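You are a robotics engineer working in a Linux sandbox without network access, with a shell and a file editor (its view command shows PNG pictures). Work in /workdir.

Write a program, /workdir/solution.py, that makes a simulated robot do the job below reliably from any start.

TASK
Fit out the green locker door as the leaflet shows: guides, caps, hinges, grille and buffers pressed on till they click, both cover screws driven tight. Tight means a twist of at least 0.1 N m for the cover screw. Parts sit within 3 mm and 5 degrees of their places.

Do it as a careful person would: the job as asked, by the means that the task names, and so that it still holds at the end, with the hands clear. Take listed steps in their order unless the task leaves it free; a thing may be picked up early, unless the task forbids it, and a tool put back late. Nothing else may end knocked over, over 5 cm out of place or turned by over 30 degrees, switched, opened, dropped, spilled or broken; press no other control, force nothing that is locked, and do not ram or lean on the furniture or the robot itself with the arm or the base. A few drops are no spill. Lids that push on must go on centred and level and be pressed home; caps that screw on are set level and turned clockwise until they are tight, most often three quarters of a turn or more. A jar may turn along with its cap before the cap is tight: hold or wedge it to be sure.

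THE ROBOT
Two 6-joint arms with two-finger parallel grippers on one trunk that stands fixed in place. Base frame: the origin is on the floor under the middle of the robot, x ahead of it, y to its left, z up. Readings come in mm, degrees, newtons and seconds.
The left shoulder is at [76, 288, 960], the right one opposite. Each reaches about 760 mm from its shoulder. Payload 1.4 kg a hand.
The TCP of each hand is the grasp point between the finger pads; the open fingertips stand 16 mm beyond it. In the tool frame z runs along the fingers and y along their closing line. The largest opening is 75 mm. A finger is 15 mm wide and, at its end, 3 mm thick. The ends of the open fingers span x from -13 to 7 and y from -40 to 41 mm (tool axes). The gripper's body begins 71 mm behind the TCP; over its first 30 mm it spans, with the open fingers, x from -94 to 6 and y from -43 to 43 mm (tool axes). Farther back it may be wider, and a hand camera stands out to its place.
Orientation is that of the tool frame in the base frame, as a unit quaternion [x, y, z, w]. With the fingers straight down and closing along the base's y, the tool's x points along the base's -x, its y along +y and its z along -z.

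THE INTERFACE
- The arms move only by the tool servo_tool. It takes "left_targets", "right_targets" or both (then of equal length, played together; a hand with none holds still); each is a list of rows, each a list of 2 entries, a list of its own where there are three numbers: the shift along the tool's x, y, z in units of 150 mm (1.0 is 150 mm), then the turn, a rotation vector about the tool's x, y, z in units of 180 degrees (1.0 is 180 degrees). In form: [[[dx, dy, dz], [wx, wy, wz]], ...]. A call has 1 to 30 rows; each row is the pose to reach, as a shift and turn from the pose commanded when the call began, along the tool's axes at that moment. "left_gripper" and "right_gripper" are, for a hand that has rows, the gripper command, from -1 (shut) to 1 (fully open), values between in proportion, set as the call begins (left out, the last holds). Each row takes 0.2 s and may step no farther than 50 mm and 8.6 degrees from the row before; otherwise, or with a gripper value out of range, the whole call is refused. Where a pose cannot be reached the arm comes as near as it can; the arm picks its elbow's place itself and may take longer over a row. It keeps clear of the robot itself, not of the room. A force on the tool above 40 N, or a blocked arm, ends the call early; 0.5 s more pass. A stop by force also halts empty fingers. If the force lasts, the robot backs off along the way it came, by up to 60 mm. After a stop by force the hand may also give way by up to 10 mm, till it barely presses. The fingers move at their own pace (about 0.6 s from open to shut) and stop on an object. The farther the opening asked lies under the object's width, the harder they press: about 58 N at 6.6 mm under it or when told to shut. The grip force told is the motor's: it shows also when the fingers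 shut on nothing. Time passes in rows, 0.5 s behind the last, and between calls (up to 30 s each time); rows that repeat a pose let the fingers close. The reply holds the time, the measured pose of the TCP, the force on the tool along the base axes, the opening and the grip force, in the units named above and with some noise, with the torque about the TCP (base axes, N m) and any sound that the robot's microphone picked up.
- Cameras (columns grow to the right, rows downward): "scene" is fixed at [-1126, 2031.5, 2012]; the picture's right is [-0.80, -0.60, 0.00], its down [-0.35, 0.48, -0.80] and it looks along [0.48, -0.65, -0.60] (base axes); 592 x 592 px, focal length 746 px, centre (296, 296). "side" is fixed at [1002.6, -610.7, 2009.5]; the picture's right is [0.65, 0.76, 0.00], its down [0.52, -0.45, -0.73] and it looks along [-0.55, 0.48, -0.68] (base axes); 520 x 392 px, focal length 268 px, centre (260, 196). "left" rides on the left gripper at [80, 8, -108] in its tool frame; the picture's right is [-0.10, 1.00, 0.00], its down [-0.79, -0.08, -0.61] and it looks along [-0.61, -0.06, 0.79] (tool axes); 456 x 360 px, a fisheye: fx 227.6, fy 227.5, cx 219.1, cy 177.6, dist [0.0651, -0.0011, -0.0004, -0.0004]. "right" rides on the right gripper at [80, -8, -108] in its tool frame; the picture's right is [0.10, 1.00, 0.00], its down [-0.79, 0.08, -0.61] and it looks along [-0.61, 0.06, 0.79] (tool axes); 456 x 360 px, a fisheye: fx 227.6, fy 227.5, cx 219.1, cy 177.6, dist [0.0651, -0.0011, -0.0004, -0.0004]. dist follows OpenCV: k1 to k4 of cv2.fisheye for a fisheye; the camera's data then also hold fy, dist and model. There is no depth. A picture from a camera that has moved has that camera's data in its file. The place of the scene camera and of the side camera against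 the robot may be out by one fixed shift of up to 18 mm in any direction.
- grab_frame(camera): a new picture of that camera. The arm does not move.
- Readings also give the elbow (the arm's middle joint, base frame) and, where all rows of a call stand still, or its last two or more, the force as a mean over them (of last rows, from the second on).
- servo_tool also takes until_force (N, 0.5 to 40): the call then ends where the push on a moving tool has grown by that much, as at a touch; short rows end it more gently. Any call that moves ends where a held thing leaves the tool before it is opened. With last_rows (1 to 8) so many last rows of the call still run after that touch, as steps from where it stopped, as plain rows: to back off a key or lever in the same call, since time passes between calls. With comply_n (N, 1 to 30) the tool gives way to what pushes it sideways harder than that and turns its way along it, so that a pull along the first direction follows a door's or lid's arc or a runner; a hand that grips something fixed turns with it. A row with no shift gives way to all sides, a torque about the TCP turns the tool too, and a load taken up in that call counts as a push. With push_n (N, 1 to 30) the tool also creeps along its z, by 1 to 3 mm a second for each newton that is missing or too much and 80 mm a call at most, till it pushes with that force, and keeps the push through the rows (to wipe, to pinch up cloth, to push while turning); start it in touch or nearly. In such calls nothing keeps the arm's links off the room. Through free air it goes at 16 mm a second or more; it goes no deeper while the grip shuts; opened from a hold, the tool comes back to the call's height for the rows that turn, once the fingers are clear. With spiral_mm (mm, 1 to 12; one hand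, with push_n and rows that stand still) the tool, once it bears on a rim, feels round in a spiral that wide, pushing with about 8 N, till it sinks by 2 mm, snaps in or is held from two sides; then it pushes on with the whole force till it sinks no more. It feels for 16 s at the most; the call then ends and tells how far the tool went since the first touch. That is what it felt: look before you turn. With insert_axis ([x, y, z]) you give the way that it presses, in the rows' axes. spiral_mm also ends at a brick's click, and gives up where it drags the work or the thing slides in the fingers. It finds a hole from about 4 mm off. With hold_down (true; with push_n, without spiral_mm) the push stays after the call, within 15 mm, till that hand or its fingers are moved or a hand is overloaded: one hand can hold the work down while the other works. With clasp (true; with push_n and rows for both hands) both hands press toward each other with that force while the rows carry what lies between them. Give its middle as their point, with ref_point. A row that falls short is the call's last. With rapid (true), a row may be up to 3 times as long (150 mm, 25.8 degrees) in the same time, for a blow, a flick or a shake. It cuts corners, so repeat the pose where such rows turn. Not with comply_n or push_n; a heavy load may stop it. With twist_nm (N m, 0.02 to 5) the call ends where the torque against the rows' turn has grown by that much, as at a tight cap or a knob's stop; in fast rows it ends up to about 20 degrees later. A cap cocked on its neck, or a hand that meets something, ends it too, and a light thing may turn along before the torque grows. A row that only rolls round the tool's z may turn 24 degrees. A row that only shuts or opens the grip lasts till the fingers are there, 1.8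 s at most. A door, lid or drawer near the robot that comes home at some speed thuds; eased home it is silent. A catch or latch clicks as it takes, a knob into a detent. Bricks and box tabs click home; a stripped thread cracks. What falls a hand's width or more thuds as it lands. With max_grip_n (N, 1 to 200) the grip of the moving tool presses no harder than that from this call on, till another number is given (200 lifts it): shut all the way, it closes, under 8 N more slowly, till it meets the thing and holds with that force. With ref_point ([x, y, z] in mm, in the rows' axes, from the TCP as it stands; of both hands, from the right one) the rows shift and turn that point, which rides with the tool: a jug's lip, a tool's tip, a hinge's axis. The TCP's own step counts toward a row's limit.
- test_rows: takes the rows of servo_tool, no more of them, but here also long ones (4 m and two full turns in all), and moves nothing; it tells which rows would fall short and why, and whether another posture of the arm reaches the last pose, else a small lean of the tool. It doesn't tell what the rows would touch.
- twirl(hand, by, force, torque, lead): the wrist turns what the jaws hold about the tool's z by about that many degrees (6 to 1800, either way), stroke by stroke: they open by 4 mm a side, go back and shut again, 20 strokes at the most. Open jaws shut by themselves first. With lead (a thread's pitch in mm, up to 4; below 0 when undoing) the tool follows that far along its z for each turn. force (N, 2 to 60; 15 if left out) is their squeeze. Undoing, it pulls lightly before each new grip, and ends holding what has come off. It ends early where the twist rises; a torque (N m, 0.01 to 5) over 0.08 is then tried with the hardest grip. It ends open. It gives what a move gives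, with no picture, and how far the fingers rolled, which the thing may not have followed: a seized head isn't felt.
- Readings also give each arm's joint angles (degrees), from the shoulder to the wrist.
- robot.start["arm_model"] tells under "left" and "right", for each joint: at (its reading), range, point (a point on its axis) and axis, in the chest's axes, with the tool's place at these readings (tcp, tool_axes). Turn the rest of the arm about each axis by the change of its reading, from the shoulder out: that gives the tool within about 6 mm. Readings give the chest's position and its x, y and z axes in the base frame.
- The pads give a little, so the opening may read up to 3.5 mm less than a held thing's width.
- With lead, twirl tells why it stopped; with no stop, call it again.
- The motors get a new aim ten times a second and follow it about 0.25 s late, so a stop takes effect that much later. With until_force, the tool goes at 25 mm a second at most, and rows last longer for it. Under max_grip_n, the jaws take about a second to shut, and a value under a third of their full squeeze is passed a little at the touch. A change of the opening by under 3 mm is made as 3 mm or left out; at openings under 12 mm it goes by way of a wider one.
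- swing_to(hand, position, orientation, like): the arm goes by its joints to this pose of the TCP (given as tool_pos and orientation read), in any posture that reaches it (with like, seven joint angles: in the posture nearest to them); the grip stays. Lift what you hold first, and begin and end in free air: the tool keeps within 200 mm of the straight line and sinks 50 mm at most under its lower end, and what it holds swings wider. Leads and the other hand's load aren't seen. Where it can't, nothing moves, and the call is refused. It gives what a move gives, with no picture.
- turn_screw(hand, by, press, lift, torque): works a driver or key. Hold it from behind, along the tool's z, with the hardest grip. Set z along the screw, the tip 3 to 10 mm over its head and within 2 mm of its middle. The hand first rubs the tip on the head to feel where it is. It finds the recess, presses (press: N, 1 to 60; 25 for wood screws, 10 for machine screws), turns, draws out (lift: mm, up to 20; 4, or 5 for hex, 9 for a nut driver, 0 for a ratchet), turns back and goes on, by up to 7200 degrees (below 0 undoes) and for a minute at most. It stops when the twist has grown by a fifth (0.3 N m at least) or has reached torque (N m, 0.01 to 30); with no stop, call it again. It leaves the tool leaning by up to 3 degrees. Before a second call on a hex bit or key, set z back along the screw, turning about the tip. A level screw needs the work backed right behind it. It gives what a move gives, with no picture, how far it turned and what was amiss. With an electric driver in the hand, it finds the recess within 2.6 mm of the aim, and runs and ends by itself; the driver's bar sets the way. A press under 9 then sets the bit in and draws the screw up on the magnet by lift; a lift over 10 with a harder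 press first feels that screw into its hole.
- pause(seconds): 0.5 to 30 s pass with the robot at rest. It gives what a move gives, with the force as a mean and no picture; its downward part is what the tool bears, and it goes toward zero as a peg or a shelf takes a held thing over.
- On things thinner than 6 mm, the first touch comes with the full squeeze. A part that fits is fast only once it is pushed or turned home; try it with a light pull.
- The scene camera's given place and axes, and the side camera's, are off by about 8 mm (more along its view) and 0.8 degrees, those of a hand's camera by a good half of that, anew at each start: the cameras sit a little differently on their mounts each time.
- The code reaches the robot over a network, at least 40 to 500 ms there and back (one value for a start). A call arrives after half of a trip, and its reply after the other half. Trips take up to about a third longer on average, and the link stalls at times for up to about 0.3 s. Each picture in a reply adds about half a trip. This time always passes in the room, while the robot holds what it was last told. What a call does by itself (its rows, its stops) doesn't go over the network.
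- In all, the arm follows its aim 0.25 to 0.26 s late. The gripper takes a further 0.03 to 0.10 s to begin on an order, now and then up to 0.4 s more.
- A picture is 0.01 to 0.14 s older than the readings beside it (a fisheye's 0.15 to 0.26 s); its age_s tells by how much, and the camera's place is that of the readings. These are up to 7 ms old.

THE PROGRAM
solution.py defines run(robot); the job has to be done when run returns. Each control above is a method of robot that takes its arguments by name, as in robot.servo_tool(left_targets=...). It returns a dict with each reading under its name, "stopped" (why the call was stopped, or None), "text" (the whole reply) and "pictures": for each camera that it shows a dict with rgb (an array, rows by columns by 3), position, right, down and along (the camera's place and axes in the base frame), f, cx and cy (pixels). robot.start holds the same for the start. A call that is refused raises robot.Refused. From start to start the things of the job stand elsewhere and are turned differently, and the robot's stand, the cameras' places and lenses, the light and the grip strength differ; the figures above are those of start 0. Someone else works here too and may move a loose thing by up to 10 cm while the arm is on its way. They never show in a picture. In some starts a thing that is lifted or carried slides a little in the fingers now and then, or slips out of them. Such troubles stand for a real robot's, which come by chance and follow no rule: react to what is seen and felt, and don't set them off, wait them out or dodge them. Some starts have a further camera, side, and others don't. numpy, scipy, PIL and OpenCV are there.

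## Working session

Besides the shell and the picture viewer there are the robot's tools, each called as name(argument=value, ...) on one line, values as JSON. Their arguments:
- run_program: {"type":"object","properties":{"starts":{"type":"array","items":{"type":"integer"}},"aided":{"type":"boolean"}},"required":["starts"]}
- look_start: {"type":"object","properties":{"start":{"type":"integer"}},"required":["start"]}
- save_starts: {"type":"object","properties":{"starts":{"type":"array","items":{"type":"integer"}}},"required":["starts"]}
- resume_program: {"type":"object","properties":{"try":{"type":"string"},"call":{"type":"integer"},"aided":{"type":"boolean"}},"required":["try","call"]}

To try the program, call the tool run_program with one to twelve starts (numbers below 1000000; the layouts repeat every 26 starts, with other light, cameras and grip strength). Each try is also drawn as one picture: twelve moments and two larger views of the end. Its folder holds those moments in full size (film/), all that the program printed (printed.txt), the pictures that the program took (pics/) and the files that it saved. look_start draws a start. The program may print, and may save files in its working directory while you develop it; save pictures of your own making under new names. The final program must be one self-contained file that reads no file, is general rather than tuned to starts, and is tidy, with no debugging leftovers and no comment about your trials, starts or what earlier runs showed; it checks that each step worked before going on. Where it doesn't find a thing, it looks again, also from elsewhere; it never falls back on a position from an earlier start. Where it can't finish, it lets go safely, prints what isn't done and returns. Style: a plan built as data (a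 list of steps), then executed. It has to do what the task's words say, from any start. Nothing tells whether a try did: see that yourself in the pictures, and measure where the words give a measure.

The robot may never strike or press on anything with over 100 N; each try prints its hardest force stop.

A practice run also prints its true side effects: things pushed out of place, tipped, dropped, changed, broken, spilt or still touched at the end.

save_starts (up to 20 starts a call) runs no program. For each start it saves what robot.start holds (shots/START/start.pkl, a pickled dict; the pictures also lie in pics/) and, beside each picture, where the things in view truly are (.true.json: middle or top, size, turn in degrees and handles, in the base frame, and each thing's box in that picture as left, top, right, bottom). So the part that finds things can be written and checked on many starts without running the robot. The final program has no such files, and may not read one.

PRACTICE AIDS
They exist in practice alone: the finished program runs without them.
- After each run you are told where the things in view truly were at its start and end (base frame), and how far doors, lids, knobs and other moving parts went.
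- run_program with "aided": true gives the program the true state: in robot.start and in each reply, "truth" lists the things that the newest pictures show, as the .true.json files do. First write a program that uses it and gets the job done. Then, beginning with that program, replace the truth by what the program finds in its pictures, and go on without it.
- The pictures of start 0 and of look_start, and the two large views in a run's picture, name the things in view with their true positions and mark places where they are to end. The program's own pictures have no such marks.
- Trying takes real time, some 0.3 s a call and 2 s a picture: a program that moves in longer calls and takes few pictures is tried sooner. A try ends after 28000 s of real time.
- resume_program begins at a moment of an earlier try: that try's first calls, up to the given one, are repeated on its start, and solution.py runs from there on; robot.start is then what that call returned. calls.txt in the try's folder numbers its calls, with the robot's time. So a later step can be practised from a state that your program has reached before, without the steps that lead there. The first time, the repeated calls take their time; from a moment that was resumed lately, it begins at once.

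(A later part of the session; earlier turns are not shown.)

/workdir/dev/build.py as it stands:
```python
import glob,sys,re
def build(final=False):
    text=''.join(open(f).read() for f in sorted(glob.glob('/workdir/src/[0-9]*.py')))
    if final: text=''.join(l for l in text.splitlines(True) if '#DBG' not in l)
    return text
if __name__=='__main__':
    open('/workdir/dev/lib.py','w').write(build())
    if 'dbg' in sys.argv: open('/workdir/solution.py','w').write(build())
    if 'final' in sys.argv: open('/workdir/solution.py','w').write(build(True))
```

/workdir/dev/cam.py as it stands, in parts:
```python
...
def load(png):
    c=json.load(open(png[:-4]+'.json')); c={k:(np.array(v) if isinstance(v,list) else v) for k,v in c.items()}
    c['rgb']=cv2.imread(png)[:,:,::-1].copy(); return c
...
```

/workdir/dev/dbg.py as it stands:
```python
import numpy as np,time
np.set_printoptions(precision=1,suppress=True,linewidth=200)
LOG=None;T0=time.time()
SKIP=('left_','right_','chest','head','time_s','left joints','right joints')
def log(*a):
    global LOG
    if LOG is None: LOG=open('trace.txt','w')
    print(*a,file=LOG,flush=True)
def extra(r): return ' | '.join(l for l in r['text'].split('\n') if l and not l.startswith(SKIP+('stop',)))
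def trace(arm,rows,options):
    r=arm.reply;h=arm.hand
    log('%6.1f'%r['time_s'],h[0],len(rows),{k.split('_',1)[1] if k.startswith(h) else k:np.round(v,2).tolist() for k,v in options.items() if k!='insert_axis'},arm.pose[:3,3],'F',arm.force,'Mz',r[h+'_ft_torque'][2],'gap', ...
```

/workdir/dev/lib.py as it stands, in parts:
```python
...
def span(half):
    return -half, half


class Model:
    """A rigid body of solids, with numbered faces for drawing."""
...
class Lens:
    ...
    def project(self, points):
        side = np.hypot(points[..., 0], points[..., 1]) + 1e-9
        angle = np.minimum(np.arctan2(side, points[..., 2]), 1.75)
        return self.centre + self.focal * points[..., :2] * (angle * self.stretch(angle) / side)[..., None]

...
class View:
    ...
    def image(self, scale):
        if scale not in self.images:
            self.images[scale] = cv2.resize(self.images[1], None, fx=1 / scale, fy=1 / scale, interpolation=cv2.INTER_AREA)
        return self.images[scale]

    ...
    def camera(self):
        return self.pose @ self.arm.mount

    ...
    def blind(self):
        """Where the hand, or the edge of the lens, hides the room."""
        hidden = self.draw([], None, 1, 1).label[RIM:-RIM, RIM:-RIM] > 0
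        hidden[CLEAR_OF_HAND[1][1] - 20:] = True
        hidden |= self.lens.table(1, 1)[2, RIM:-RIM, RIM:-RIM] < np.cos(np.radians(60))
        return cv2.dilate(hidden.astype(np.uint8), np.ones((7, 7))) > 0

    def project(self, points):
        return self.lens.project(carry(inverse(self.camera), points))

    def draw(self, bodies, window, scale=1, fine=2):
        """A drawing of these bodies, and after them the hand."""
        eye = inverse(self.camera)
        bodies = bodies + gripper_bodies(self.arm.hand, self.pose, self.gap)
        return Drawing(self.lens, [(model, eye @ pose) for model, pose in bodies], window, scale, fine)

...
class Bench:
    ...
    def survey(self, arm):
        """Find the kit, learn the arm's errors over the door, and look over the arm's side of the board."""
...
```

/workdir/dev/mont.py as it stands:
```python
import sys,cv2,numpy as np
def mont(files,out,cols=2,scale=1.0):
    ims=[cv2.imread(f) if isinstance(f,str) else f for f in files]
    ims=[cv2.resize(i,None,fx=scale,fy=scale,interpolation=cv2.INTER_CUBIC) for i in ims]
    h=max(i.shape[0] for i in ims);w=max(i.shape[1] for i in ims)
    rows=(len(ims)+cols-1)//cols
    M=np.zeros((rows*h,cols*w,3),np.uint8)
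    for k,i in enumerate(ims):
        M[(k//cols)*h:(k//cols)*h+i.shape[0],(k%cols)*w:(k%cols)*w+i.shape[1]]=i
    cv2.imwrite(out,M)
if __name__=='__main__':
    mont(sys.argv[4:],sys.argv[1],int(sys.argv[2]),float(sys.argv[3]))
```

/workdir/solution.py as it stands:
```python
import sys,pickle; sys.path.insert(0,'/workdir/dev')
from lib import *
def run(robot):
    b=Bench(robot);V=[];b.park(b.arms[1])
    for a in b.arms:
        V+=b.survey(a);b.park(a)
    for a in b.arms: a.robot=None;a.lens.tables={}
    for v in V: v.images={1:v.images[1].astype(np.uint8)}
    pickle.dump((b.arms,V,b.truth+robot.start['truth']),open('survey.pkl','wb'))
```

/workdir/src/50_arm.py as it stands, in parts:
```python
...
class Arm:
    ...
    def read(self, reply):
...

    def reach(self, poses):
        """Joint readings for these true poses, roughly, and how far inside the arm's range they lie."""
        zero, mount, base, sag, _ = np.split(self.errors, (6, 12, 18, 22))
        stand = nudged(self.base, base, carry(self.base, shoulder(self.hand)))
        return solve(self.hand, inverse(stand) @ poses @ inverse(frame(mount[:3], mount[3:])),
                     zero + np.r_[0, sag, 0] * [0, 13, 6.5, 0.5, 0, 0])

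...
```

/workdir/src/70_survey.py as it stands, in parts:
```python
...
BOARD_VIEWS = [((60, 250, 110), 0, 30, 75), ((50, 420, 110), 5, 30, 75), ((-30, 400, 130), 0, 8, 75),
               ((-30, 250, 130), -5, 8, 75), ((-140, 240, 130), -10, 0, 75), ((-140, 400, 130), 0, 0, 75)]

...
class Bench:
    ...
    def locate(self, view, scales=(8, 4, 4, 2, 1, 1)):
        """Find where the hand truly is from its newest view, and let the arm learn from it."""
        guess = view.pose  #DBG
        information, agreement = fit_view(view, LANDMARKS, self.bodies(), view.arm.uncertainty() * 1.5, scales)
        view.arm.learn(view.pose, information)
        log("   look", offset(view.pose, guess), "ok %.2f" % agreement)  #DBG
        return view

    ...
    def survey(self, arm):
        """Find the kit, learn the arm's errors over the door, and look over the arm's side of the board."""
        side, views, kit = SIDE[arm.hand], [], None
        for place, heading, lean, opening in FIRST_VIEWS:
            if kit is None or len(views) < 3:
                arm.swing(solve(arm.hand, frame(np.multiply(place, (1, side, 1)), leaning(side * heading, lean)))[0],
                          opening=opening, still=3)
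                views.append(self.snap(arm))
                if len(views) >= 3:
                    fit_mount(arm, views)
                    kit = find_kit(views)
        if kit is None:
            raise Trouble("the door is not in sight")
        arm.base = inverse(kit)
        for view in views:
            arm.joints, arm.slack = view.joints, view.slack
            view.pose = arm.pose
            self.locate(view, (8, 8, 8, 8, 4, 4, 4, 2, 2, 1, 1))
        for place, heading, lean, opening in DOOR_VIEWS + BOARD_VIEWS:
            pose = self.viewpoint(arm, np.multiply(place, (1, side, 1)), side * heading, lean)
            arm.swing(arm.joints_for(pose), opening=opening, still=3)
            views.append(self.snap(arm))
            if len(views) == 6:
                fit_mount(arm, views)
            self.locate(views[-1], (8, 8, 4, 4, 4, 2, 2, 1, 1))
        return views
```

```bash
cd /workdir; for d in runs/021_*; do echo $d; grep -h -e kit -e look $d/trace.txt | cut -c1-70 | awk 'NR<=8 || (NR>=16 && NR<=21)'; grep -h look $d/trace.txt | awk '{printf "%s ",$NF}'; echo; done
```

```text
runs/021_start26
kit 54767.168 [ 540. -120.  770.] [0. 0. 4.]
   look [-14.7  -5.1  15.8   2.1  -0.4   0.2] ok 0.80
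   look [13.9  0.5 -1.2 -0.4 -0.2  0.3] ok 0.84
   look [-0.6  1.3 -1.   0.3  0.2  0. ] ok 0.84
   look [-0.3  0.5 -0.8 -0.1  0.1  0. ] ok 0.79
   look [-0.1  1.4 -0.8  0.3  0.3  0.2] ok 0.60
   look [ 0.8 -0.6  0.5 -0.3 -0.2  0. ] ok 0.76
   look [-0.7  0.7 -0.6  0.   0.  -0.1] ok 0.70
kit 50801.703 [ 534. -126.  760.] [0. 0. 0.]
   look [-4.2 -4.7 10.6  1.1 -0.6 -1.9] ok 0.80
   look [-1.  -1.4 -1.5 -0.  -0.  -0.1] ok 0.81
   look [-0.6 -0.8 -1.6 -0.   0.1 -0.2] ok 0.82
   look [1.4 0.5 1.1 0.1 0.2 0.1] ok 0.75
   look [ 0.6  0.3  0.1 -0.   0.  -0. ] ok 0.74
0.80 0.84 0.84 0.79 0.60 0.76 0.70 0.80 0.73 0.70 0.71 0.74 0.76 0.69 0.80 0.81 0.82 0.75 0.74 0.80 0.67 0.79 0.75 0.64 0.74 0.80 0.71 0.70 
runs/021_start27
kit 64694.84 [528.  30. 760.] [0. 0. 0.]
   look [-9.8  0.5 10.6 -0.3 -1.5  0.2] ok 0.79
   look [ 1.   1.4 -2.6  0.1  0.1  0.2] ok 0.70
   look [-1.1 -0.4 -0.8  0.1  0.1  0. ] ok 0.77
   look [ 0.7  0.   0.5 -0.2  0.1  0.1] ok 0.71
   look [-0.7  0.1  0.8 -0.1 -0.   0.1] ok 0.66
   look [ 2.1 -2.1  0.1 -0.3 -0.3 -0.1] ok 0.77
   look [-1.  -0.3 -0.7 -0.1  0.3 -0.2] ok 0.68
kit 59784.418 [528.  24. 740.] [0. 0. 0.]
   look [-11.   -0.1  -6.3   1.8  -4.   -2.7] ok 0.72
   look [-2.5 -2.7 -0.2 -0.7  0.1 -0.2] ok 0.81
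   look [-1.7 -1.4 -1.5 -0.3  0.2 -0.1] ok 0.73
   look [ 0.1 -1.  -0.1  0.2  0.2 -0.1] ok 0.68
   look [-2.6 -0.9 -0.2 -0.2  0.2 -0.1] ok 0.73
0.79 0.70 0.77 0.71 0.66 0.77 0.68 0.73 0.71 0.62 0.71 0.73 0.72 0.66 0.72 0.81 0.73 0.68 0.73 0.79 0.50 0.72 0.54 0.63 0.69 0.73 0.73 0.75 
runs/021_start29
kit 67511.555 [540. -24. 760.] [0. 0. 0.]
   look [ 1.8 -1.6  6.4 -1.4  0.9  2.2] ok 0.81
   look [ 0.7  2.3 -0.6  0.1  0.2  0.1] ok 0.83
   look [-1.1 -0.2 -1.1  0.1  0.1 -0.1] ok 0.84
   look [ 0.6  0.7  0.2 -0.   0.1  0.1] ok 0.78
   look [0.1 0.3 0.1 0.1 0.2 0.1] ok 0.75
   look [ 2.3 -1.1  0.3 -0.2 -0.3 -0. ] ok 0.77
   look [-0.6 -0.  -0.6  0.1  0.2 -0.1] ok 0.68
kit 68724.8 [534. -18. 770.] [0. 0. 0.]
   look [-1.4  2.6 12.9  1.1  0.4 -1.9] ok 0.59
   look [-3.6 -5.7  0.6 -0.8  0.3 -0.4] ok 0.78
   look [-2.5 -3.1 -0.6 -0.5  0.2 -0.2] ok 0.77
   look [ 0.6  0.7  0.1  0.3  0.5 -0.3] ok 0.79
   look [-5.7 -1.4  0.2 -0.1  0.5 -0.2] ok 0.78
0.81 0.83 0.84 0.78 0.75 0.77 0.68 0.79 0.61 0.72 0.72 0.76 0.73 0.71 0.59 0.78 0.77 0.79 0.78 0.79 0.53 0.81 0.57 0.76 0.75 0.81 0.74 0.79 
runs/021_start47
kit 48244.402 [ 534. -174.  780.] [0. 0. 0.]
   look [-0.3  1.8 21.5  1.1  2.3  0.4] ok 0.70
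   look [ 0.1  0.5 -0.8  0.3  0.2  0.4] ok 0.60
   look [-3.6  1.2 -0.8  0.1 -0.   0. ] ok 0.75
   look [ 0.8  3.7 -0.7  0.2  0.2  0. ] ok 0.73
   look [-1.7  2.4 -0.9  0.5  0.8  0.2] ok 0.71
   look [-0.7  0.5  0.8 -0.2 -0.   0. ] ok 0.82
   look [-1.   1.  -0.5  0.   0.1 -0. ] ok 0.71
kit 52857.38 [ 540. -162.  780.] [0. 0. 0.]
   look [ 2.3  2.3 22.  -0.6  2.7 -1.3] ok 0.77
   look [-0.7 -3.  -0.9 -0.2  0.2 -0. ] ok 0.71
   look [-1.4  0.1 -1.2 -0.  -0.1 -0.1] ok 0.71
   look [-0.1  0.8  1.1  0.7  0.3  0. ] ok 0.78
   look [-0.2  0.1  0.7  0.2 -0.1 -0.1] ok 0.69
0.70 0.60 0.75 0.73 0.71 0.82 0.71 0.74 0.73 0.65 0.69 0.70 0.78 0.67 0.77 0.71 0.71 0.78 0.69 0.80 0.66 0.78 0.72 0.71 0.69 0.79 0.74 0.78 
```

```bash
cd /workdir; python - <<'E'
import sys,pickle;sys.path.insert(0,'dev')
from lib import *
from mont import mont
A,V,T=pickle.load(open('runs/021_start26/survey.pkl','rb'))
mont([v.images[1][:280][::-1,::-1,::-1] for v in V[14:]],'v/a.png',4,1.0)
E
```

```text
(no output)
```

View /workdir/v/a.png

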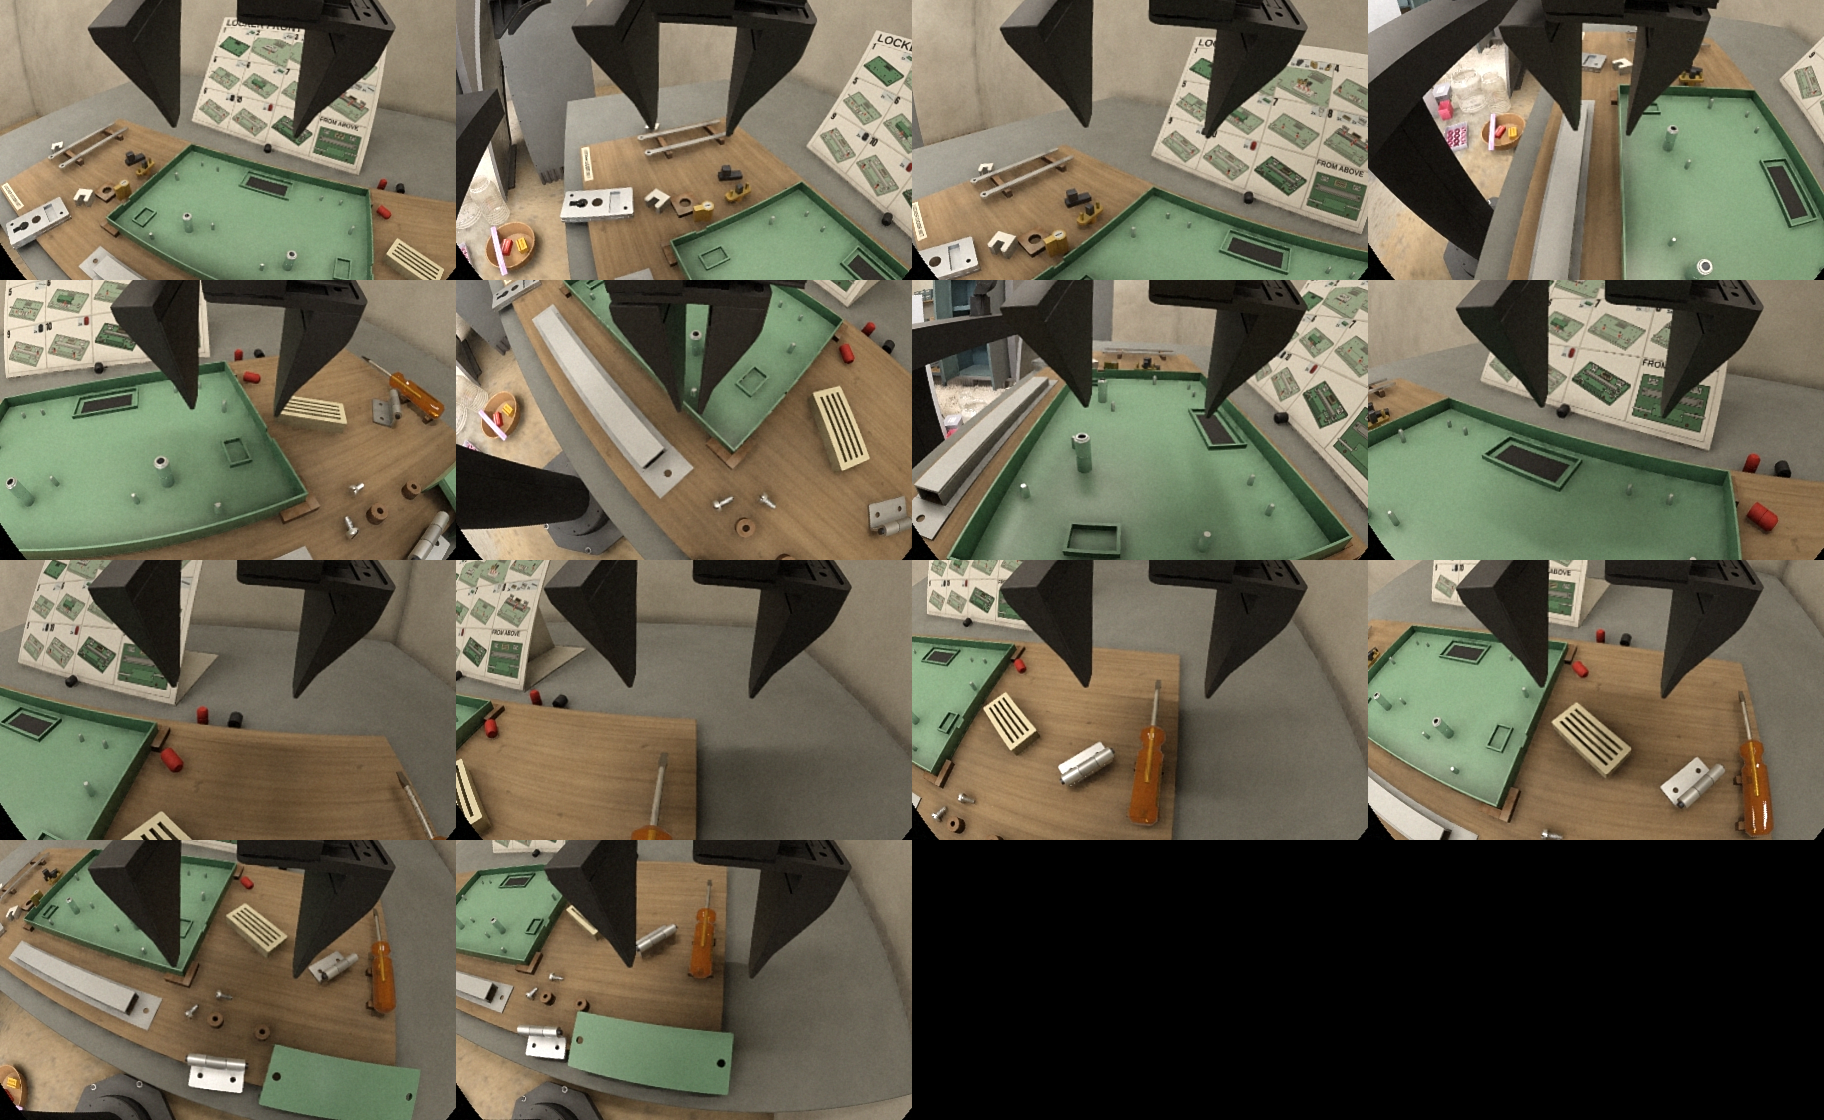

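```bash
cd /workdir; python - <<'E'
s=open('src/70_survey.py').read()
s=s.replace('''        for view in views:
            arm.joints, arm.slack = view.joints, view.slack
            view.pose = arm.pose
            self.locate(view, (8, 8, 8, 8, 4, 4, 4, 2, 2, 1, 1))
''','''        for view in views * 2:
            arm.forget(view.joints)
            arm.joints, arm.slack, arm.residue = view.joints, view.slack, np.zeros(6)
            view.pose = arm.pose
            self.locate(view, (8, 8, 8, 8, 4, 4, 4, 2, 2, 1, 1))
''')
s=s.replace('''((-30, 250, 130), -5, 8, 75), ((-140, 240, 130), -10, 0, 75), ((-140, 400, 130), 0, 0, 75)]''','''((-30, 250, 130), -5, 8, 75), ((-170, 90, 130), -15, 0, 75), ((-175, 250, 130), -5, 0, 75),
               ((-175, 400, 130), 0, 0, 75)]''')
open('src/70_survey.py','w').write(s)
s=open('src/50_arm.py').read()
s=s.replace('''    def reach(self, poses):''','''    def forget(self, joints):
        self.sightings = [sighting for sighting in self.sightings if sighting[0] is not joints]

    def reach(self, poses):''')
open('src/50_arm.py','w').write(s)
E
cd dev; python build.py
```

```text
(no output)
```

run_program(starts=[48,33,46,36,45,41,38,63], aided=true)

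```text
start 48: the program ran to its end; ended at 148 s after 63 calls; force stops 0; side effects: none; picture: runs/022_start48/film.png
truly, at the start (base frame, mm): lock case middle [477.0, 315.0, 755.0], turned -174.0 degrees; latch follower middle [361.0, 139.0, 766.0], turned 11.0 degrees; profile barrel middle [476.0, 173.0, 765.0], turned 2.0 degrees; dead bolt middle [655.0, 139.0, 764.0], turned -78.0 degrees; flat latch rod middle [540.0, 225.0, 766.0], turned 0.0 degrees; flat latch rod middle [540.0, 275.0, 766.0], turned 0.0 degrees; green lock cover middle [440.0, -455.0, 768.0], turned 0.0 degrees; door stiffener middle [373.0, -120.0, 760.0], turned -90.0 degrees; rod guide middle [349.0, 207.0, 760.0], turned -150.0 degrees; push cap middle [602.0, -373.0, 761.0], turned -155.0 degrees; door buffer middle [561.0, -341.0, 759.0], turned 137.0 degrees; clip-on hinge middle [453.0, -365.0, 765.0], turned -90.0 degrees; cover screw middle [400.0, -363.0, 756.0], turned -165.0 degrees; rod guide middle [505.0, 84.0, 760.0], turned 137.0 degrees; push cap middle [668.0, -420.0, 761.0], turned 39.0 degrees; door buffer middle [713.0, -335.0, 747.0], turned 138.0 degrees
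truly, at the end (base frame, mm): lock case middle [477.0, 315.0, 755.0], turned -174.0 degrees; latch follower middle [361.0, 139.0, 766.0], turned 11.0 degrees; profile barrel middle [476.0, 173.0, 765.0], turned 2.0 degrees; dead bolt middle [655.0, 139.0, 764.0], turned -78.0 degrees; flat latch rod middle [540.0, 225.0, 766.0], turned 0.0 degrees; flat latch rod middle [540.0, 275.0, 766.0], turned 0.0 degrees; green lock cover middle [440.0, -455.0, 768.0], turned 0.0 degrees; door stiffener middle [373.0, -120.0, 760.0], turned -90.0 degrees; rod guide middle [349.0, 207.0, 760.0], turned -150.0 degrees; push cap middle [602.0, -373.0, 761.0], turned -155.0 degrees; door buffer middle [561.0, -341.0, 759.0], turned 137.0 degrees; clip-on hinge middle [453.0, -365.0, 765.0], turned -90.0 degrees; cover screw middle [400.0, -363.0, 756.0], turned -165.0 degrees; rod guide middle [505.0, 84.0, 760.0], turned 137.0 degrees; push cap middle [668.0, -420.0, 761.0], turned 39.0 degrees; door buffer middle [713.0, -335.0, 747.0], turned 138.0 degrees

start 33: the program ran to its end; ended at 141 s after 63 calls; force stops 0; side effects: none; picture: runs/022_start33/film.png
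truly, at the start (base frame, mm): lock case middle [374.0, 257.0, 757.0], turned -24.0 degrees; latch follower middle [535.0, 247.0, 766.0], turned -43.0 degrees; profile barrel middle [396.0, 372.0, 765.0], turned -167.0 degrees; dead bolt middle [667.0, 340.0, 764.0], turned -79.0 degrees; flat latch rod middle [540.0, 375.0, 766.0], turned 0.0 degrees; flat latch rod middle [540.0, 425.0, 766.0], turned 0.0 degrees; green lock cover middle [440.0, -305.0, 768.0], turned 0.0 degrees; door stiffener middle [373.0, 30.0, 760.0], turned -90.0 degrees; rod guide middle [325.0, 340.0, 754.0], turned 158.0 degrees; push cap middle [646.0, -249.0, 761.0], turned 168.0 degrees; door buffer middle [657.0, -180.0, 759.0], turned -165.0 degrees; clip-on hinge middle [453.0, -215.0, 765.0], turned -90.0 degrees; rod guide middle [510.0, 302.0, 760.0], turned 41.0 degrees; push cap middle [577.0, -171.0, 761.0], turned -46.0 degrees; door buffer middle [671.0, -74.0, 759.0], turned -76.0 degrees; clip-on hinge middle [351.0, -222.0, 765.0], turned 0.0 degrees
truly, at the end (base frame, mm): lock case middle [374.0, 257.0, 757.0], turned -24.0 degrees; latch follower middle [535.0, 247.0, 766.0], turned -43.0 degrees; profile barrel middle [396.0, 372.0, 765.0], turned -167.0 degrees; dead bolt middle [667.0, 340.0, 764.0], turned -79.0 degrees; flat latch rod middle [540.0, 375.0, 766.0], turned 0.0 degrees; flat latch rod middle [540.0, 425.0, 766.0], turned 0.0 degrees; green lock cover middle [440.0, -305.0, 768.0], turned 0.0 degrees; door stiffener middle [373.0, 30.0, 760.0], turned -90.0 degrees; rod guide middle [325.0, 340.0, 754.0], turned 158.0 degrees; push cap middle [646.0, -249.0, 761.0], turned 168.0 degrees; door buffer middle [657.0, -180.0, 759.0], turned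 -165.0 degrees; clip-on hinge middle [453.0, -215.0, 765.0], turned -90.0 degrees; rod guide middle [510.0, 302.0, 760.0], turned 41.0 degrees; push cap middle [577.0, -171.0, 761.0], turned -46.0 degrees; door buffer middle [671.0, -74.0, 759.0], turned -76.0 degrees; clip-on hinge middle [351.0, -222.0, 765.0], turned 0.0 degrees

start 46: the program ran to its end; ended at 119 s after 63 calls; force stops 0; side effects: none; picture: runs/022_start46/film.png
truly, at the start (base frame, mm): lock case middle [395.0, 275.0, 757.0], turned -90.0 degrees; latch follower middle [366.0, 372.0, 766.0], turned 57.0 degrees; profile barrel middle [318.0, 296.0, 747.0], turned 72.0 degrees; dead bolt middle [601.0, 296.0, 764.0], turned 84.0 degrees; flat latch rod middle [540.0, 375.0, 766.0], turned 0.0 degrees; flat latch rod middle [540.0, 425.0, 766.0], turned 0.0 degrees; green lock cover middle [440.0, -305.0, 768.0], turned 0.0 degrees; door stiffener middle [373.0, 30.0, 760.0], turned -90.0 degrees; rod guide middle [490.0, 329.0, 760.0], turned -60.0 degrees; clip-on hinge middle [377.0, -166.0, 765.0], turned 25.0 degrees; cover screw middle [389.0, -225.0, 756.0], turned -52.0 degrees; rod guide middle [529.0, 230.0, 760.0], turned -70.0 degrees; push cap middle [730.0, -270.0, 748.0], turned -80.0 degrees; door buffer middle [555.0, -223.0, 759.0], turned -46.0 degrees; clip-on hinge middle [515.0, -215.0, 765.0], turned -90.0 degrees; cover screw middle [326.0, -217.0, 744.0], turned 11.0 degrees
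truly, at the end (base frame, mm): lock case middle [395.0, 275.0, 757.0], turned -90.0 degrees; latch follower middle [366.0, 372.0, 766.0], turned 57.0 degrees; profile barrel middle [318.0, 296.0, 747.0], turned 72.0 degrees; dead bolt middle [601.0, 296.0, 764.0], turned 84.0 degrees; flat latch rod middle [540.0, 375.0, 766.0], turned 0.0 degrees; flat latch rod middle [540.0, 425.0, 766.0], turned 0.0 degrees; green lock cover middle [440.0, -305.0, 768.0], turned 0.0 degrees; door stiffener middle [373.0, 30.0, 760.0], turned -90.0 degrees; rod guide middle [490.0, 329.0, 760.0], turned -60.0 degrees; push cap middle [669.0, -172.0, 761.0], turned 174.0 degrees; door buffer middle [697.0, -72.0, 747.0], turned 14.0 degrees; clip-on hinge middle [377.0, -166.0, 765.0], turned 25.0 degrees; rod guide middle [529.0, 230.0, 760.0], turned -70.0 degrees; push cap middle [730.0, -270.0, 748.0], turned -80.0 degrees; door buffer middle [555.0, -223.0, 759.0], turned -46.0 degrees; clip-on hinge middle [515.0, -215.0, 765.0], turned -90.0 degrees

start 36: the program ran to its end; ended at 121 s after 63 calls; force stops 0; side effects: none; picture: runs/022_start36/film.png
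truly, at the start (base frame, mm): lock case middle [364.0, 127.0, 757.0], turned 116.0 degrees; latch follower middle [326.0, -55.0, 755.0], turned -157.0 degrees; profile barrel middle [467.0, 279.0, 753.0], turned -108.0 degrees; dead bolt middle [663.0, 91.0, 764.0], turned -138.0 degrees; flat latch rod middle [540.0, 175.0, 766.0], turned 0.0 degrees; flat latch rod middle [540.0, 225.0, 766.0], turned 0.0 degrees; green lock cover middle [440.0, -505.0, 768.0], turned 0.0 degrees; door stiffener middle [373.0, -170.0, 760.0], turned -90.0 degrees; rod guide middle [438.0, 94.0, 760.0], turned 94.0 degrees; push cap middle [581.0, -375.0, 761.0], turned -13.0 degrees; door buffer middle [666.0, -387.0, 759.0], turned -156.0 degrees; clip-on hinge middle [470.0, -394.0, 765.0], turned 158.0 degrees; cover screw middle [415.0, -455.0, 756.0], turned 152.0 degrees; rod guide middle [493.0, 134.0, 760.0], turned -139.0 degrees; push cap middle [617.0, -449.0, 761.0], turned 108.0 degrees; door buffer middle [667.0, -461.0, 759.0], turned 140.0 degrees
truly, at the end (base frame, mm): lock case middle [364.0, 127.0, 757.0], turned 116.0 degrees; latch follower middle [326.0, -55.0, 755.0], turned -157.0 degrees; profile barrel middle [467.0, 279.0, 753.0], turned -108.0 degrees; dead bolt middle [663.0, 91.0, 764.0], turned -138.0 degrees; flat latch rod middle [540.0, 175.0, 766.0], turned 0.0 degrees; flat latch rod middle [540.0, 225.0, 766.0], turned 0.0 degrees; green lock cover middle [440.0, -505.0, 768.0], turned 0.0 degrees; door stiffener middle [373.0, -170.0, 760.0], turned -90.0 degrees; rod guide middle [438.0, 94.0, 760.0], turned 94.0 degrees; push cap middle [581.0, -375.0, 761.0], turned -13.0 degrees; door buffer middle [666.0, -387.0, 759.0], turned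 -156.0 degrees; clip-on hinge middle [470.0, -394.0, 765.0], turned 158.0 degrees; cover screw middle [415.0, -455.0, 756.0], turned 152.0 degrees; rod guide middle [493.0, 134.0, 760.0], turned -139.0 degrees; push cap middle [617.0, -449.0, 761.0], turned 108.0 degrees; door buffer middle [667.0, -461.0, 759.0], turned 140.0 degrees

start 45: the program ran to its end; ended at 155 s after 63 calls; force stops 0; side effects: none; picture: runs/022_start45/film.png
truly, at the start (base frame, mm): lock case middle [450.0, 149.0, 757.0], turned 177.0 degrees; latch follower middle [369.0, 230.0, 754.0], turned 154.0 degrees; profile barrel middle [597.0, 184.0, 765.0], turned -74.0 degrees; dead bolt middle [652.0, 215.0, 764.0], turned 102.0 degrees; flat latch rod middle [590.0, 275.0, 766.0], turned 0.0 degrees; flat latch rod middle [590.0, 325.0, 766.0], turned 0.0 degrees; green lock cover middle [439.0, -473.0, 768.0], turned 94.0 degrees; door stiffener middle [423.0, -70.0, 760.0], turned -90.0 degrees; rod guide middle [367.0, 78.0, 748.0], turned 136.0 degrees; push cap middle [605.0, -281.0, 761.0], turned 80.0 degrees; clip-on hinge middle [392.0, -303.0, 765.0], turned 7.0 degrees; cover screw middle [445.0, -258.0, 756.0], turned 58.0 degrees; rod guide middle [442.0, 301.0, 760.0], turned 130.0 degrees; push cap middle [643.0, -308.0, 761.0], turned -146.0 degrees; clip-on hinge middle [532.0, -386.0, 765.0], turned 33.0 degrees; cover screw middle [379.0, -273.0, 744.0], turned -177.0 degrees
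truly, at the end (base frame, mm): lock case middle [450.0, 149.0, 757.0], turned 177.0 degrees; latch follower middle [369.0, 230.0, 754.0], turned 154.0 degrees; profile barrel middle [597.0, 184.0, 765.0], turned -74.0 degrees; dead bolt middle [652.0, 215.0, 764.0], turned 102.0 degrees; flat latch rod middle [590.0, 275.0, 766.0], turned 0.0 degrees; flat latch rod middle [590.0, 325.0, 766.0], turned 0.0 degrees; green lock cover middle [439.0, -473.0, 768.0], turned 94.0 degrees; door stiffener middle [423.0, -70.0, 760.0], turned -90.0 degrees; rod guide middle [367.0, 78.0, 748.0], turned 136.0 degrees; push cap middle [605.0, -281.0, 761.0], turned 80.0 degrees; clip-on hinge middle [392.0, -303.0, 765.0], turned 7.0 degrees; cover screw middle [445.0, -258.0, 756.0], turned 58.0 degrees; rod guide middle [442.0, 301.0, 760.0], turned 130.0 degrees; push cap middle [643.0, -308.0, 761.0], turned -146.0 degrees; door buffer middle [719.0, -220.0, 759.0], turned -173.0 degrees; clip-on hinge middle [532.0, -386.0, 765.0], turned 33.0 degrees

start 41: the program ran to its end; ended at 137 s after 63 calls; force stops 0; side effects: none; picture: runs/022_start41/film.png
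truly, at the start (base frame, mm): lock case middle [345.0, 175.0, 757.0], turned -90.0 degrees; latch follower middle [414.0, 184.0, 766.0], turned 1.0 degrees; profile barrel middle [466.0, 215.0, 765.0], turned -134.0 degrees; dead bolt middle [549.0, 207.0, 764.0], turned 53.0 degrees; flat latch rod middle [490.0, 275.0, 766.0], turned 0.0 degrees; flat latch rod middle [490.0, 325.0, 766.0], turned 0.0 degrees; green lock cover middle [309.0, -421.0, 768.0], turned 65.0 degrees; door stiffener middle [323.0, -70.0, 760.0], turned -90.0 degrees; rod guide middle [367.0, 288.0, 760.0], turned -59.0 degrees; push cap middle [530.0, -292.0, 761.0], turned -90.0 degrees; door buffer middle [590.0, -303.0, 759.0], turned 78.0 degrees; clip-on hinge middle [646.0, -430.0, 753.0], turned 106.0 degrees; cover screw middle [490.0, -391.0, 756.0], turned -12.0 degrees; rod guide middle [293.0, 181.0, 760.0], turned 173.0 degrees; push cap middle [619.0, -286.0, 761.0], turned -94.0 degrees; clip-on hinge middle [465.0, -315.0, 765.0], turned -90.0 degrees
truly, at the end (base frame, mm): lock case middle [345.0, 175.0, 757.0], turned -90.0 degrees; latch follower middle [414.0, 184.0, 766.0], turned 1.0 degrees; profile barrel middle [466.0, 215.0, 765.0], turned -134.0 degrees; dead bolt middle [549.0, 207.0, 764.0], turned 53.0 degrees; flat latch rod middle [490.0, 275.0, 766.0], turned 0.0 degrees; flat latch rod middle [490.0, 325.0, 766.0], turned 0.0 degrees; green lock cover middle [309.0, -421.0, 768.0], turned 65.0 degrees; door stiffener middle [323.0, -70.0, 760.0], turned -90.0 degrees; rod guide middle [367.0, 288.0, 760.0], turned -59.0 degrees; push cap middle [530.0, -292.0, 761.0], turned -90.0 degrees; door buffer middle [590.0, -303.0, 759.0], turned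 78.0 degrees; clip-on hinge middle [646.0, -430.0, 753.0], turned 106.0 degrees; cover screw middle [490.0, -391.0, 756.0], turned -12.0 degrees; rod guide middle [293.0, 181.0, 760.0], turned 173.0 degrees; push cap middle [619.0, -286.0, 761.0], turned -94.0 degrees; clip-on hinge middle [465.0, -315.0, 765.0], turned -90.0 degrees

start 38: the program ran to its end; ended at 135 s after 63 calls; force stops 0; side effects: none; picture: runs/022_start38/film.png
truly, at the start (base frame, mm): lock case middle [380.0, 399.0, 757.0], turned 20.0 degrees; latch follower middle [420.0, 205.0, 766.0], turned -90.0 degrees; profile barrel middle [340.0, 193.0, 765.0], turned 94.0 degrees; dead bolt middle [527.0, 187.0, 764.0], turned 168.0 degrees; flat latch rod middle [490.0, 325.0, 766.0], turned 0.0 degrees; flat latch rod middle [490.0, 375.0, 766.0], turned 0.0 degrees; green lock cover middle [390.0, -355.0, 768.0], turned 0.0 degrees; door stiffener middle [323.0, -20.0, 760.0], turned -90.0 degrees; rod guide middle [372.0, 243.0, 760.0], turned -106.0 degrees; push cap middle [624.0, 28.0, 761.0], turned 30.0 degrees; door buffer middle [662.0, -199.0, 747.0], turned 123.0 degrees; clip-on hinge middle [398.0, -243.0, 765.0], turned -107.0 degrees; cover screw middle [268.0, -21.0, 744.0], turned -56.0 degrees; rod guide middle [463.0, 243.0, 760.0], turned -158.0 degrees; push cap middle [563.0, -255.0, 761.0], turned -168.0 degrees; door buffer middle [605.0, -261.0, 759.0], turned 85.0 degrees
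truly, at the end (base frame, mm): lock case middle [380.0, 399.0, 757.0], turned 20.0 degrees; latch follower middle [420.0, 205.0, 766.0], turned -90.0 degrees; profile barrel middle [340.0, 193.0, 765.0], turned 94.0 degrees; dead bolt middle [527.0, 187.0, 764.0], turned 168.0 degrees; flat latch rod middle [490.0, 325.0, 766.0], turned 0.0 degrees; flat latch rod middle [490.0, 375.0, 766.0], turned 0.0 degrees; green lock cover middle [390.0, -355.0, 768.0], turned 0.0 degrees; door stiffener middle [323.0, -20.0, 760.0], turned -90.0 degrees; rod guide middle [372.0, 243.0, 760.0], turned -106.0 degrees; push cap middle [624.0, 28.0, 761.0], turned 30.0 degrees; door buffer middle [662.0, -199.0, 747.0], turned 123.0 degrees; clip-on hinge middle [398.0, -243.0, 765.0], turned -107.0 degrees; cover screw middle [268.0, -21.0, 744.0], turned -56.0 degrees; rod guide middle [463.0, 243.0, 760.0], turned -158.0 degrees; push cap middle [563.0, -255.0, 761.0], turned -168.0 degrees; door buffer middle [605.0, -261.0, 759.0], turned 85.0 degrees

start 63: the program ran to its end; ended at 119 s after 63 calls; force stops 0; side effects: none; picture: runs/022_start63/film.png
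truly, at the start (base frame, mm): lock case middle [395.0, 175.0, 757.0], turned -90.0 degrees; latch follower middle [394.0, 297.0, 766.0], turned -44.0 degrees; profile barrel middle [322.0, 122.0, 753.0], turned -20.0 degrees; dead bolt middle [667.0, 206.0, 764.0], turned -91.0 degrees; flat latch rod middle [540.0, 275.0, 766.0], turned 0.0 degrees; flat latch rod middle [540.0, 325.0, 766.0], turned 0.0 degrees; green lock cover middle [471.0, -367.0, 768.0], turned -89.0 degrees; door stiffener middle [373.0, -70.0, 760.0], turned -90.0 degrees; rod guide middle [338.0, 181.0, 760.0], turned -150.0 degrees; push cap middle [674.0, -371.0, 761.0], turned -71.0 degrees; door buffer middle [667.0, -287.0, 759.0], turned 16.0 degrees; clip-on hinge middle [317.0, -369.0, 753.0], turned -93.0 degrees; cover screw middle [412.0, -486.0, 756.0], turned 76.0 degrees; rod guide middle [506.0, 164.0, 760.0], turned 104.0 degrees; push cap middle [624.0, -347.0, 761.0], turned -167.0 degrees; door buffer middle [671.0, -339.0, 759.0], turned 41.0 degrees
truly, at the end (base frame, mm): lock case middle [395.0, 175.0, 757.0], turned -90.0 degrees; latch follower middle [394.0, 297.0, 766.0], turned -44.0 degrees; profile barrel middle [322.0, 122.0, 753.0], turned -20.0 degrees; dead bolt middle [667.0, 206.0, 764.0], turned -91.0 degrees; flat latch rod middle [540.0, 275.0, 766.0], turned 0.0 degrees; flat latch rod middle [540.0, 325.0, 766.0], turned 0.0 degrees; green lock cover middle [471.0, -367.0, 768.0], turned -89.0 degrees; door stiffener middle [373.0, -70.0, 760.0], turned -90.0 degrees; rod guide middle [338.0, 181.0, 760.0], turned -150.0 degrees; push cap middle [674.0, -371.0, 761.0], turned -71.0 degrees; door buffer middle [667.0, -287.0, 759.0], turned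 16.0 degrees; clip-on hinge middle [317.0, -369.0, 753.0], turned -93.0 degrees; rod guide middle [506.0, 164.0, 760.0], turned 104.0 degrees; push cap middle [624.0, -347.0, 761.0], turned -167.0 degrees; door buffer middle [671.0, -339.0, 759.0], turned 41.0 degrees; clip-on hinge middle [398.0, -324.0, 765.0], turned 169.0 degrees
```

```bash
cd /workdir; cat > dev/sv.py <<'E'
from lib import *
import pickle,glob,dbg
dbg.LOG=open('/dev/stdout','w')
RUNS=sorted(glob.glob('/workdir/runs/02[12]_*'))
def load(d):
    if not d.startswith('/'): d=[r for r in glob.glob('/workdir/runs/*') if r.endswith('start'+d) and glob.glob(r+'/survey.pkl')][-1] if d.isdigit() else '/workdir/runs/'+d
    A,V,T=pickle.load(open(d+'/survey.pkl','rb'))
    for v in V: v.images={1:v.images[1].astype(np.float32)};v.__dict__.pop('blind',None)
    rods=sorted([t['centre'] for t in T if 'latch rod' in t['name']],key=lambda c:c[1])
    kit=np.array([np.round((rods[0][0]-5-35)/50)*50+35,np.round((rods[0][1]-345-30)/50)*50+30,752])
    U={}
    for t in T: U[(t['name'],tuple(np.round(t['centre'])))]=t
    return A,V,[(t['name'],np.array(t['centre'])-kit,t['yaw'],t['tilt']) for t in U.values()]
def ortho(V,z,cell=1.5):
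    g=np.moveaxis(np.mgrid[300:-320:-cell,560:-560:-cell],0,-1);P=np.dstack([g,np.full(g.shape[:2],z)])
    best=np.zeros(g.shape[:2]);im=np.zeros(g.shape[:2]+(3,),np.float32)
    for v in V:
        px=v.project(P).astype(np.float32);ok=cv2.remap((~v.blind).astype(np.float32),px,None,0)
        d=P-v.camera[:3,3];w=ok*np.abs(d[...,2])/np.linalg.norm(d,axis=-1)**3
        s=w>best;im[s]=cv2.remap(v.image(1),px,None,cv2.INTER_CUBIC)[s];best=np.maximum(best,w)
    return np.clip(im,0,255).astype(np.uint8)[:,:,::-1].copy()
E
cd dev; python - <<'E'
from sv import *
from mont import mont
ims=[]
for s in ('45','41','36','46'):
    A,V,T=load(s);im=ortho(V,-12)
    for x in (200,-250): cv2.line(im,(0,int((300-x)/1.5)),(30,int((300-x)/1.5)),(0,0,255))
    ims.append(im)
mont(ims,'../v/a.png',2,1)
E
```

```text
(no output)
```

View /workdir/v/a.png

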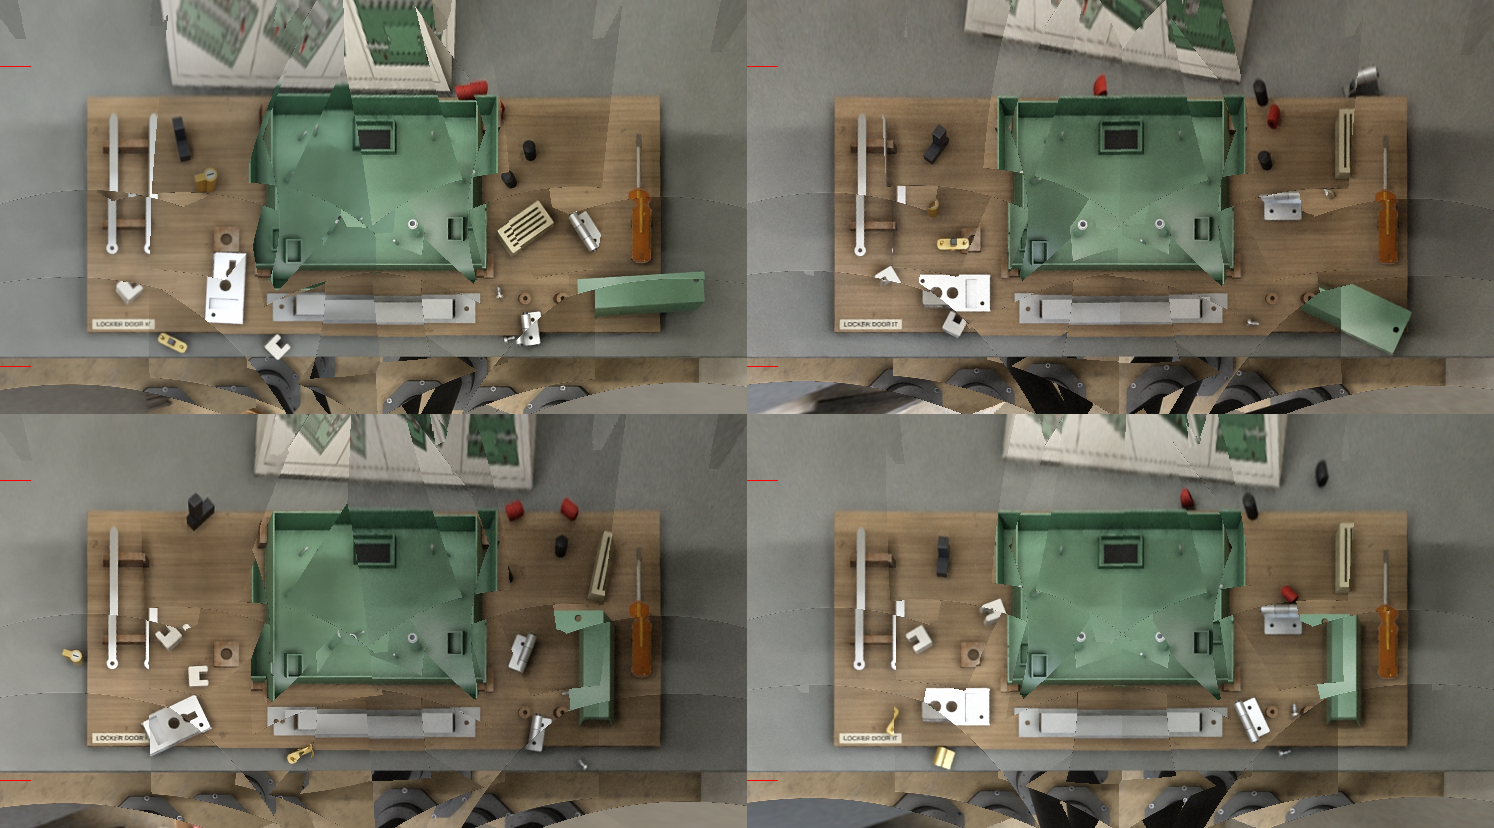

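```bash
cd /workdir
cd dev; python - <<'E'
from sv import *
np.set_printoptions(precision=2)
TAB=Model(box((-235,145),span(700),(-40,TABLE),'table'))
def tones(im):
    L=np.log(im+12);return np.stack([L[...,0]-L[...,1],L[...,2]-L[...,1],L.mean(-1)],-1)
for d in RUNS[:12:2]:
    A,V,T=load(d)
    for a in A:
        out={}
        for v in V:
            if v.arm is not a: continue
            D=v.draw(LANDMARKS+[(TAB,np.eye(4))],None,1,1);lab=D.label[RIM:-RIM,RIM:-RIM];P=np.array(D.paints)[lab];t=tones(v.image(1))
            for p in ('wood','green','table','hand'):
                m=(P==p)&(~v.blind if p!='hand' else np.arange(360)[:,None]<260)
                if m.sum()>2000: out.setdefault(p,[]).append(np.r_[np.median(t[m],0),1.48*np.median(abs(t[m]-np.median(t[m],0)),0)])
        print(d[-2:],a.hand[0],*[f"{p} {np.median(o,0)[:3]} sd{np.std(o,0)[2]:.2f}" for p,o in out.items()],'in',np.median(out['wood'],0)[3:],np.median(out['table'],0)[3:])
E
```

```text
26 l wood [ 0.15 -0.27  4.91] sd0.06 green [-0.23 -0.23  4.95] sd0.08 table [-0.01 -0.07  5.08] sd0.08 hand [ 0.02 -0.12  3.93] sd0.10 in [0.02 0.03 0.18] [0.01 0.01 0.06]
26 r wood [ 0.2 -0.3  4.8] sd0.09 green [-0.19 -0.24  4.96] sd0.09 table [ 0.04 -0.13  4.79] sd0.19 hand [ 0.07 -0.16  3.71] sd0.09 in [0.02 0.04 0.16] [0.01 0.02 0.08]
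29 l wood [ 0.16 -0.25  4.76] sd0.06 green [-0.22 -0.21  4.78] sd0.10 table [ 0.   -0.06  4.87] sd0.09 hand [ 0.04 -0.1   3.87] sd0.14 in [0.02 0.03 0.14] [0.01 0.01 0.05]
29 r wood [ 0.15 -0.25  4.76] sd0.07 green [-0.23 -0.2   4.83] sd0.08 table [ 0.   -0.08  4.75] sd0.11 hand [ 0.02 -0.11  3.73] sd0.08 in [0.03 0.04 0.15] [0.01 0.02 0.09]
33 l wood [ 0.14 -0.23  4.73] sd0.07 green [-0.24 -0.2   4.75] sd0.06 table [-0.01 -0.04  4.86] sd0.11 hand [ 0.02 -0.08  3.8 ] sd0.12 in [0.02 0.03 0.17] [0.01 0.01 0.05]
33 r wood [ 0.17 -0.26  4.69] sd0.09 green [-0.21 -0.21  4.8 ] sd0.08 table [ 0.02 -0.08  4.69] sd0.15 hand [ 0.05 -0.12  3.69] sd0.10 in [0.04 0.05 0.22] [0.02 0.02 0.1 ]
38 l wood [ 0.11 -0.19  4.68] sd0.06 green [-0.28 -0.15  4.73] sd0.07 hand [-0.02 -0.04  3.78] sd0.10 table [-0.05 -0.    4.84] sd0.14 in [0.02 0.03 0.16] [0.01 0.01 0.05]
38 r wood [ 0.12 -0.18  4.66] sd0.07 green [-0.27 -0.13  4.8 ] sd0.06 table [-0.04  0.    4.64] sd0.13 hand [-0.02 -0.04  3.59] sd0.10 in [0.03 0.03 0.17] [0.01 0.01 0.07]
45 l wood [ 0.13 -0.21  4.83] sd0.07 green [-0.25 -0.17  4.84] sd0.06 table [-0.02 -0.03  4.95] sd0.10 hand [ 0.02 -0.07  3.88] sd0.11 in [0.02 0.03 0.15] [0.01 0.01 0.06]
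45 r wood [ 0.15 -0.25  4.83] sd0.07 green [-0.23 -0.2   4.94] sd0.06 table [ 0.   -0.07  4.81] sd0.13 hand [ 0.03 -0.11  3.76] sd0.08 in [0.02 0.03 0.17] [0.01 0.01 0.09]
48 l wood [ 0.16 -0.25  4.8 ] sd0.08 green [-0.22 -0.21  4.88] sd0.09 table [ 0.01 -0.06  5.01] sd0.12 hand [ 0.04 -0.1   3.95] sd0.11 in [0.01 0.02 0.15] [0.01 0.01 0.06]
48 r wood [ 0.13 -0.22  4.8 ] sd0.06 green [-0.25 -0.17  4.94] sd0.06 table [-0.02 -0.04  4.84] sd0.15 hand [ 0.   -0.08  3.78] sd0.09 in [0.02 0.03 0.19] [0.01 0.01 0.08]
```

```bash
cd /workdir/dev; cat >> sv.py <<'E'
def crops(V,c,r=40,n=4,size=260):
    out=[]
    for v in sorted(V,key=lambda v:np.linalg.norm(v.camera[:3,3]-c)):
        p=v.project(np.array(c,float));
        if not(5<p[0]<450 and 5<p[1]<270) or v.blind[int(p[1]),int(p[0])]: continue
        h=r*228/np.linalg.norm(v.camera[:3,3]-c);s=size/2/h
        M=np.array([[-s,0,size/2+s*p[0]],[0,-s,size/2+s*p[1]]])
        out.append(np.clip(cv2.warpAffine(v.image(1),M,(size,size),flags=cv2.INTER_CUBIC),0,255).astype(np.uint8)[:,:,::-1].copy())
        if len(out)==n: break
    while len(out)<n: out.append(np.zeros((size,size,3),np.uint8))
    return out
E
python - <<'E'
from sv import *
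from mont import mont
ims=[]
for d in RUNS:
    A,V,T=load(d)
    for t in T:
        if 'grille' in t[0]: print(d[-2:],t)
for s,c in (('41',(70,-332,18)),('36',(60,-335,18)),('46',(75,-335,18)),('45',(-45,-220,8))):
    A,V,T=load(s);ims+=crops(V,c,55,5,300)
mont(ims,'../v/a.png',5,1)
E
```

```text
27 ('vent grille', array([  89., -341.,    8.]), -14.0, 0)
47 ('vent grille', array([ 144., -361.,    7.]), -32.0, 16)
33 ('vent grille', array([  59., -322.,    8.]), 0.0, 0)
38 ('vent grille', array([ 144., -353.,    7.]), 38.0, 16)
41 ('vent grille', array([  65., -335.,    8.]), 0.0, 0)
45 ('vent grille', array([ -52., -227.,    8.]), 125.0, 0)
46 ('vent grille', array([  65., -335.,    8.]), 0.0, 0)
63 ('vent grille', array([  34., -333.,    8.]), -94.0, 0)
```

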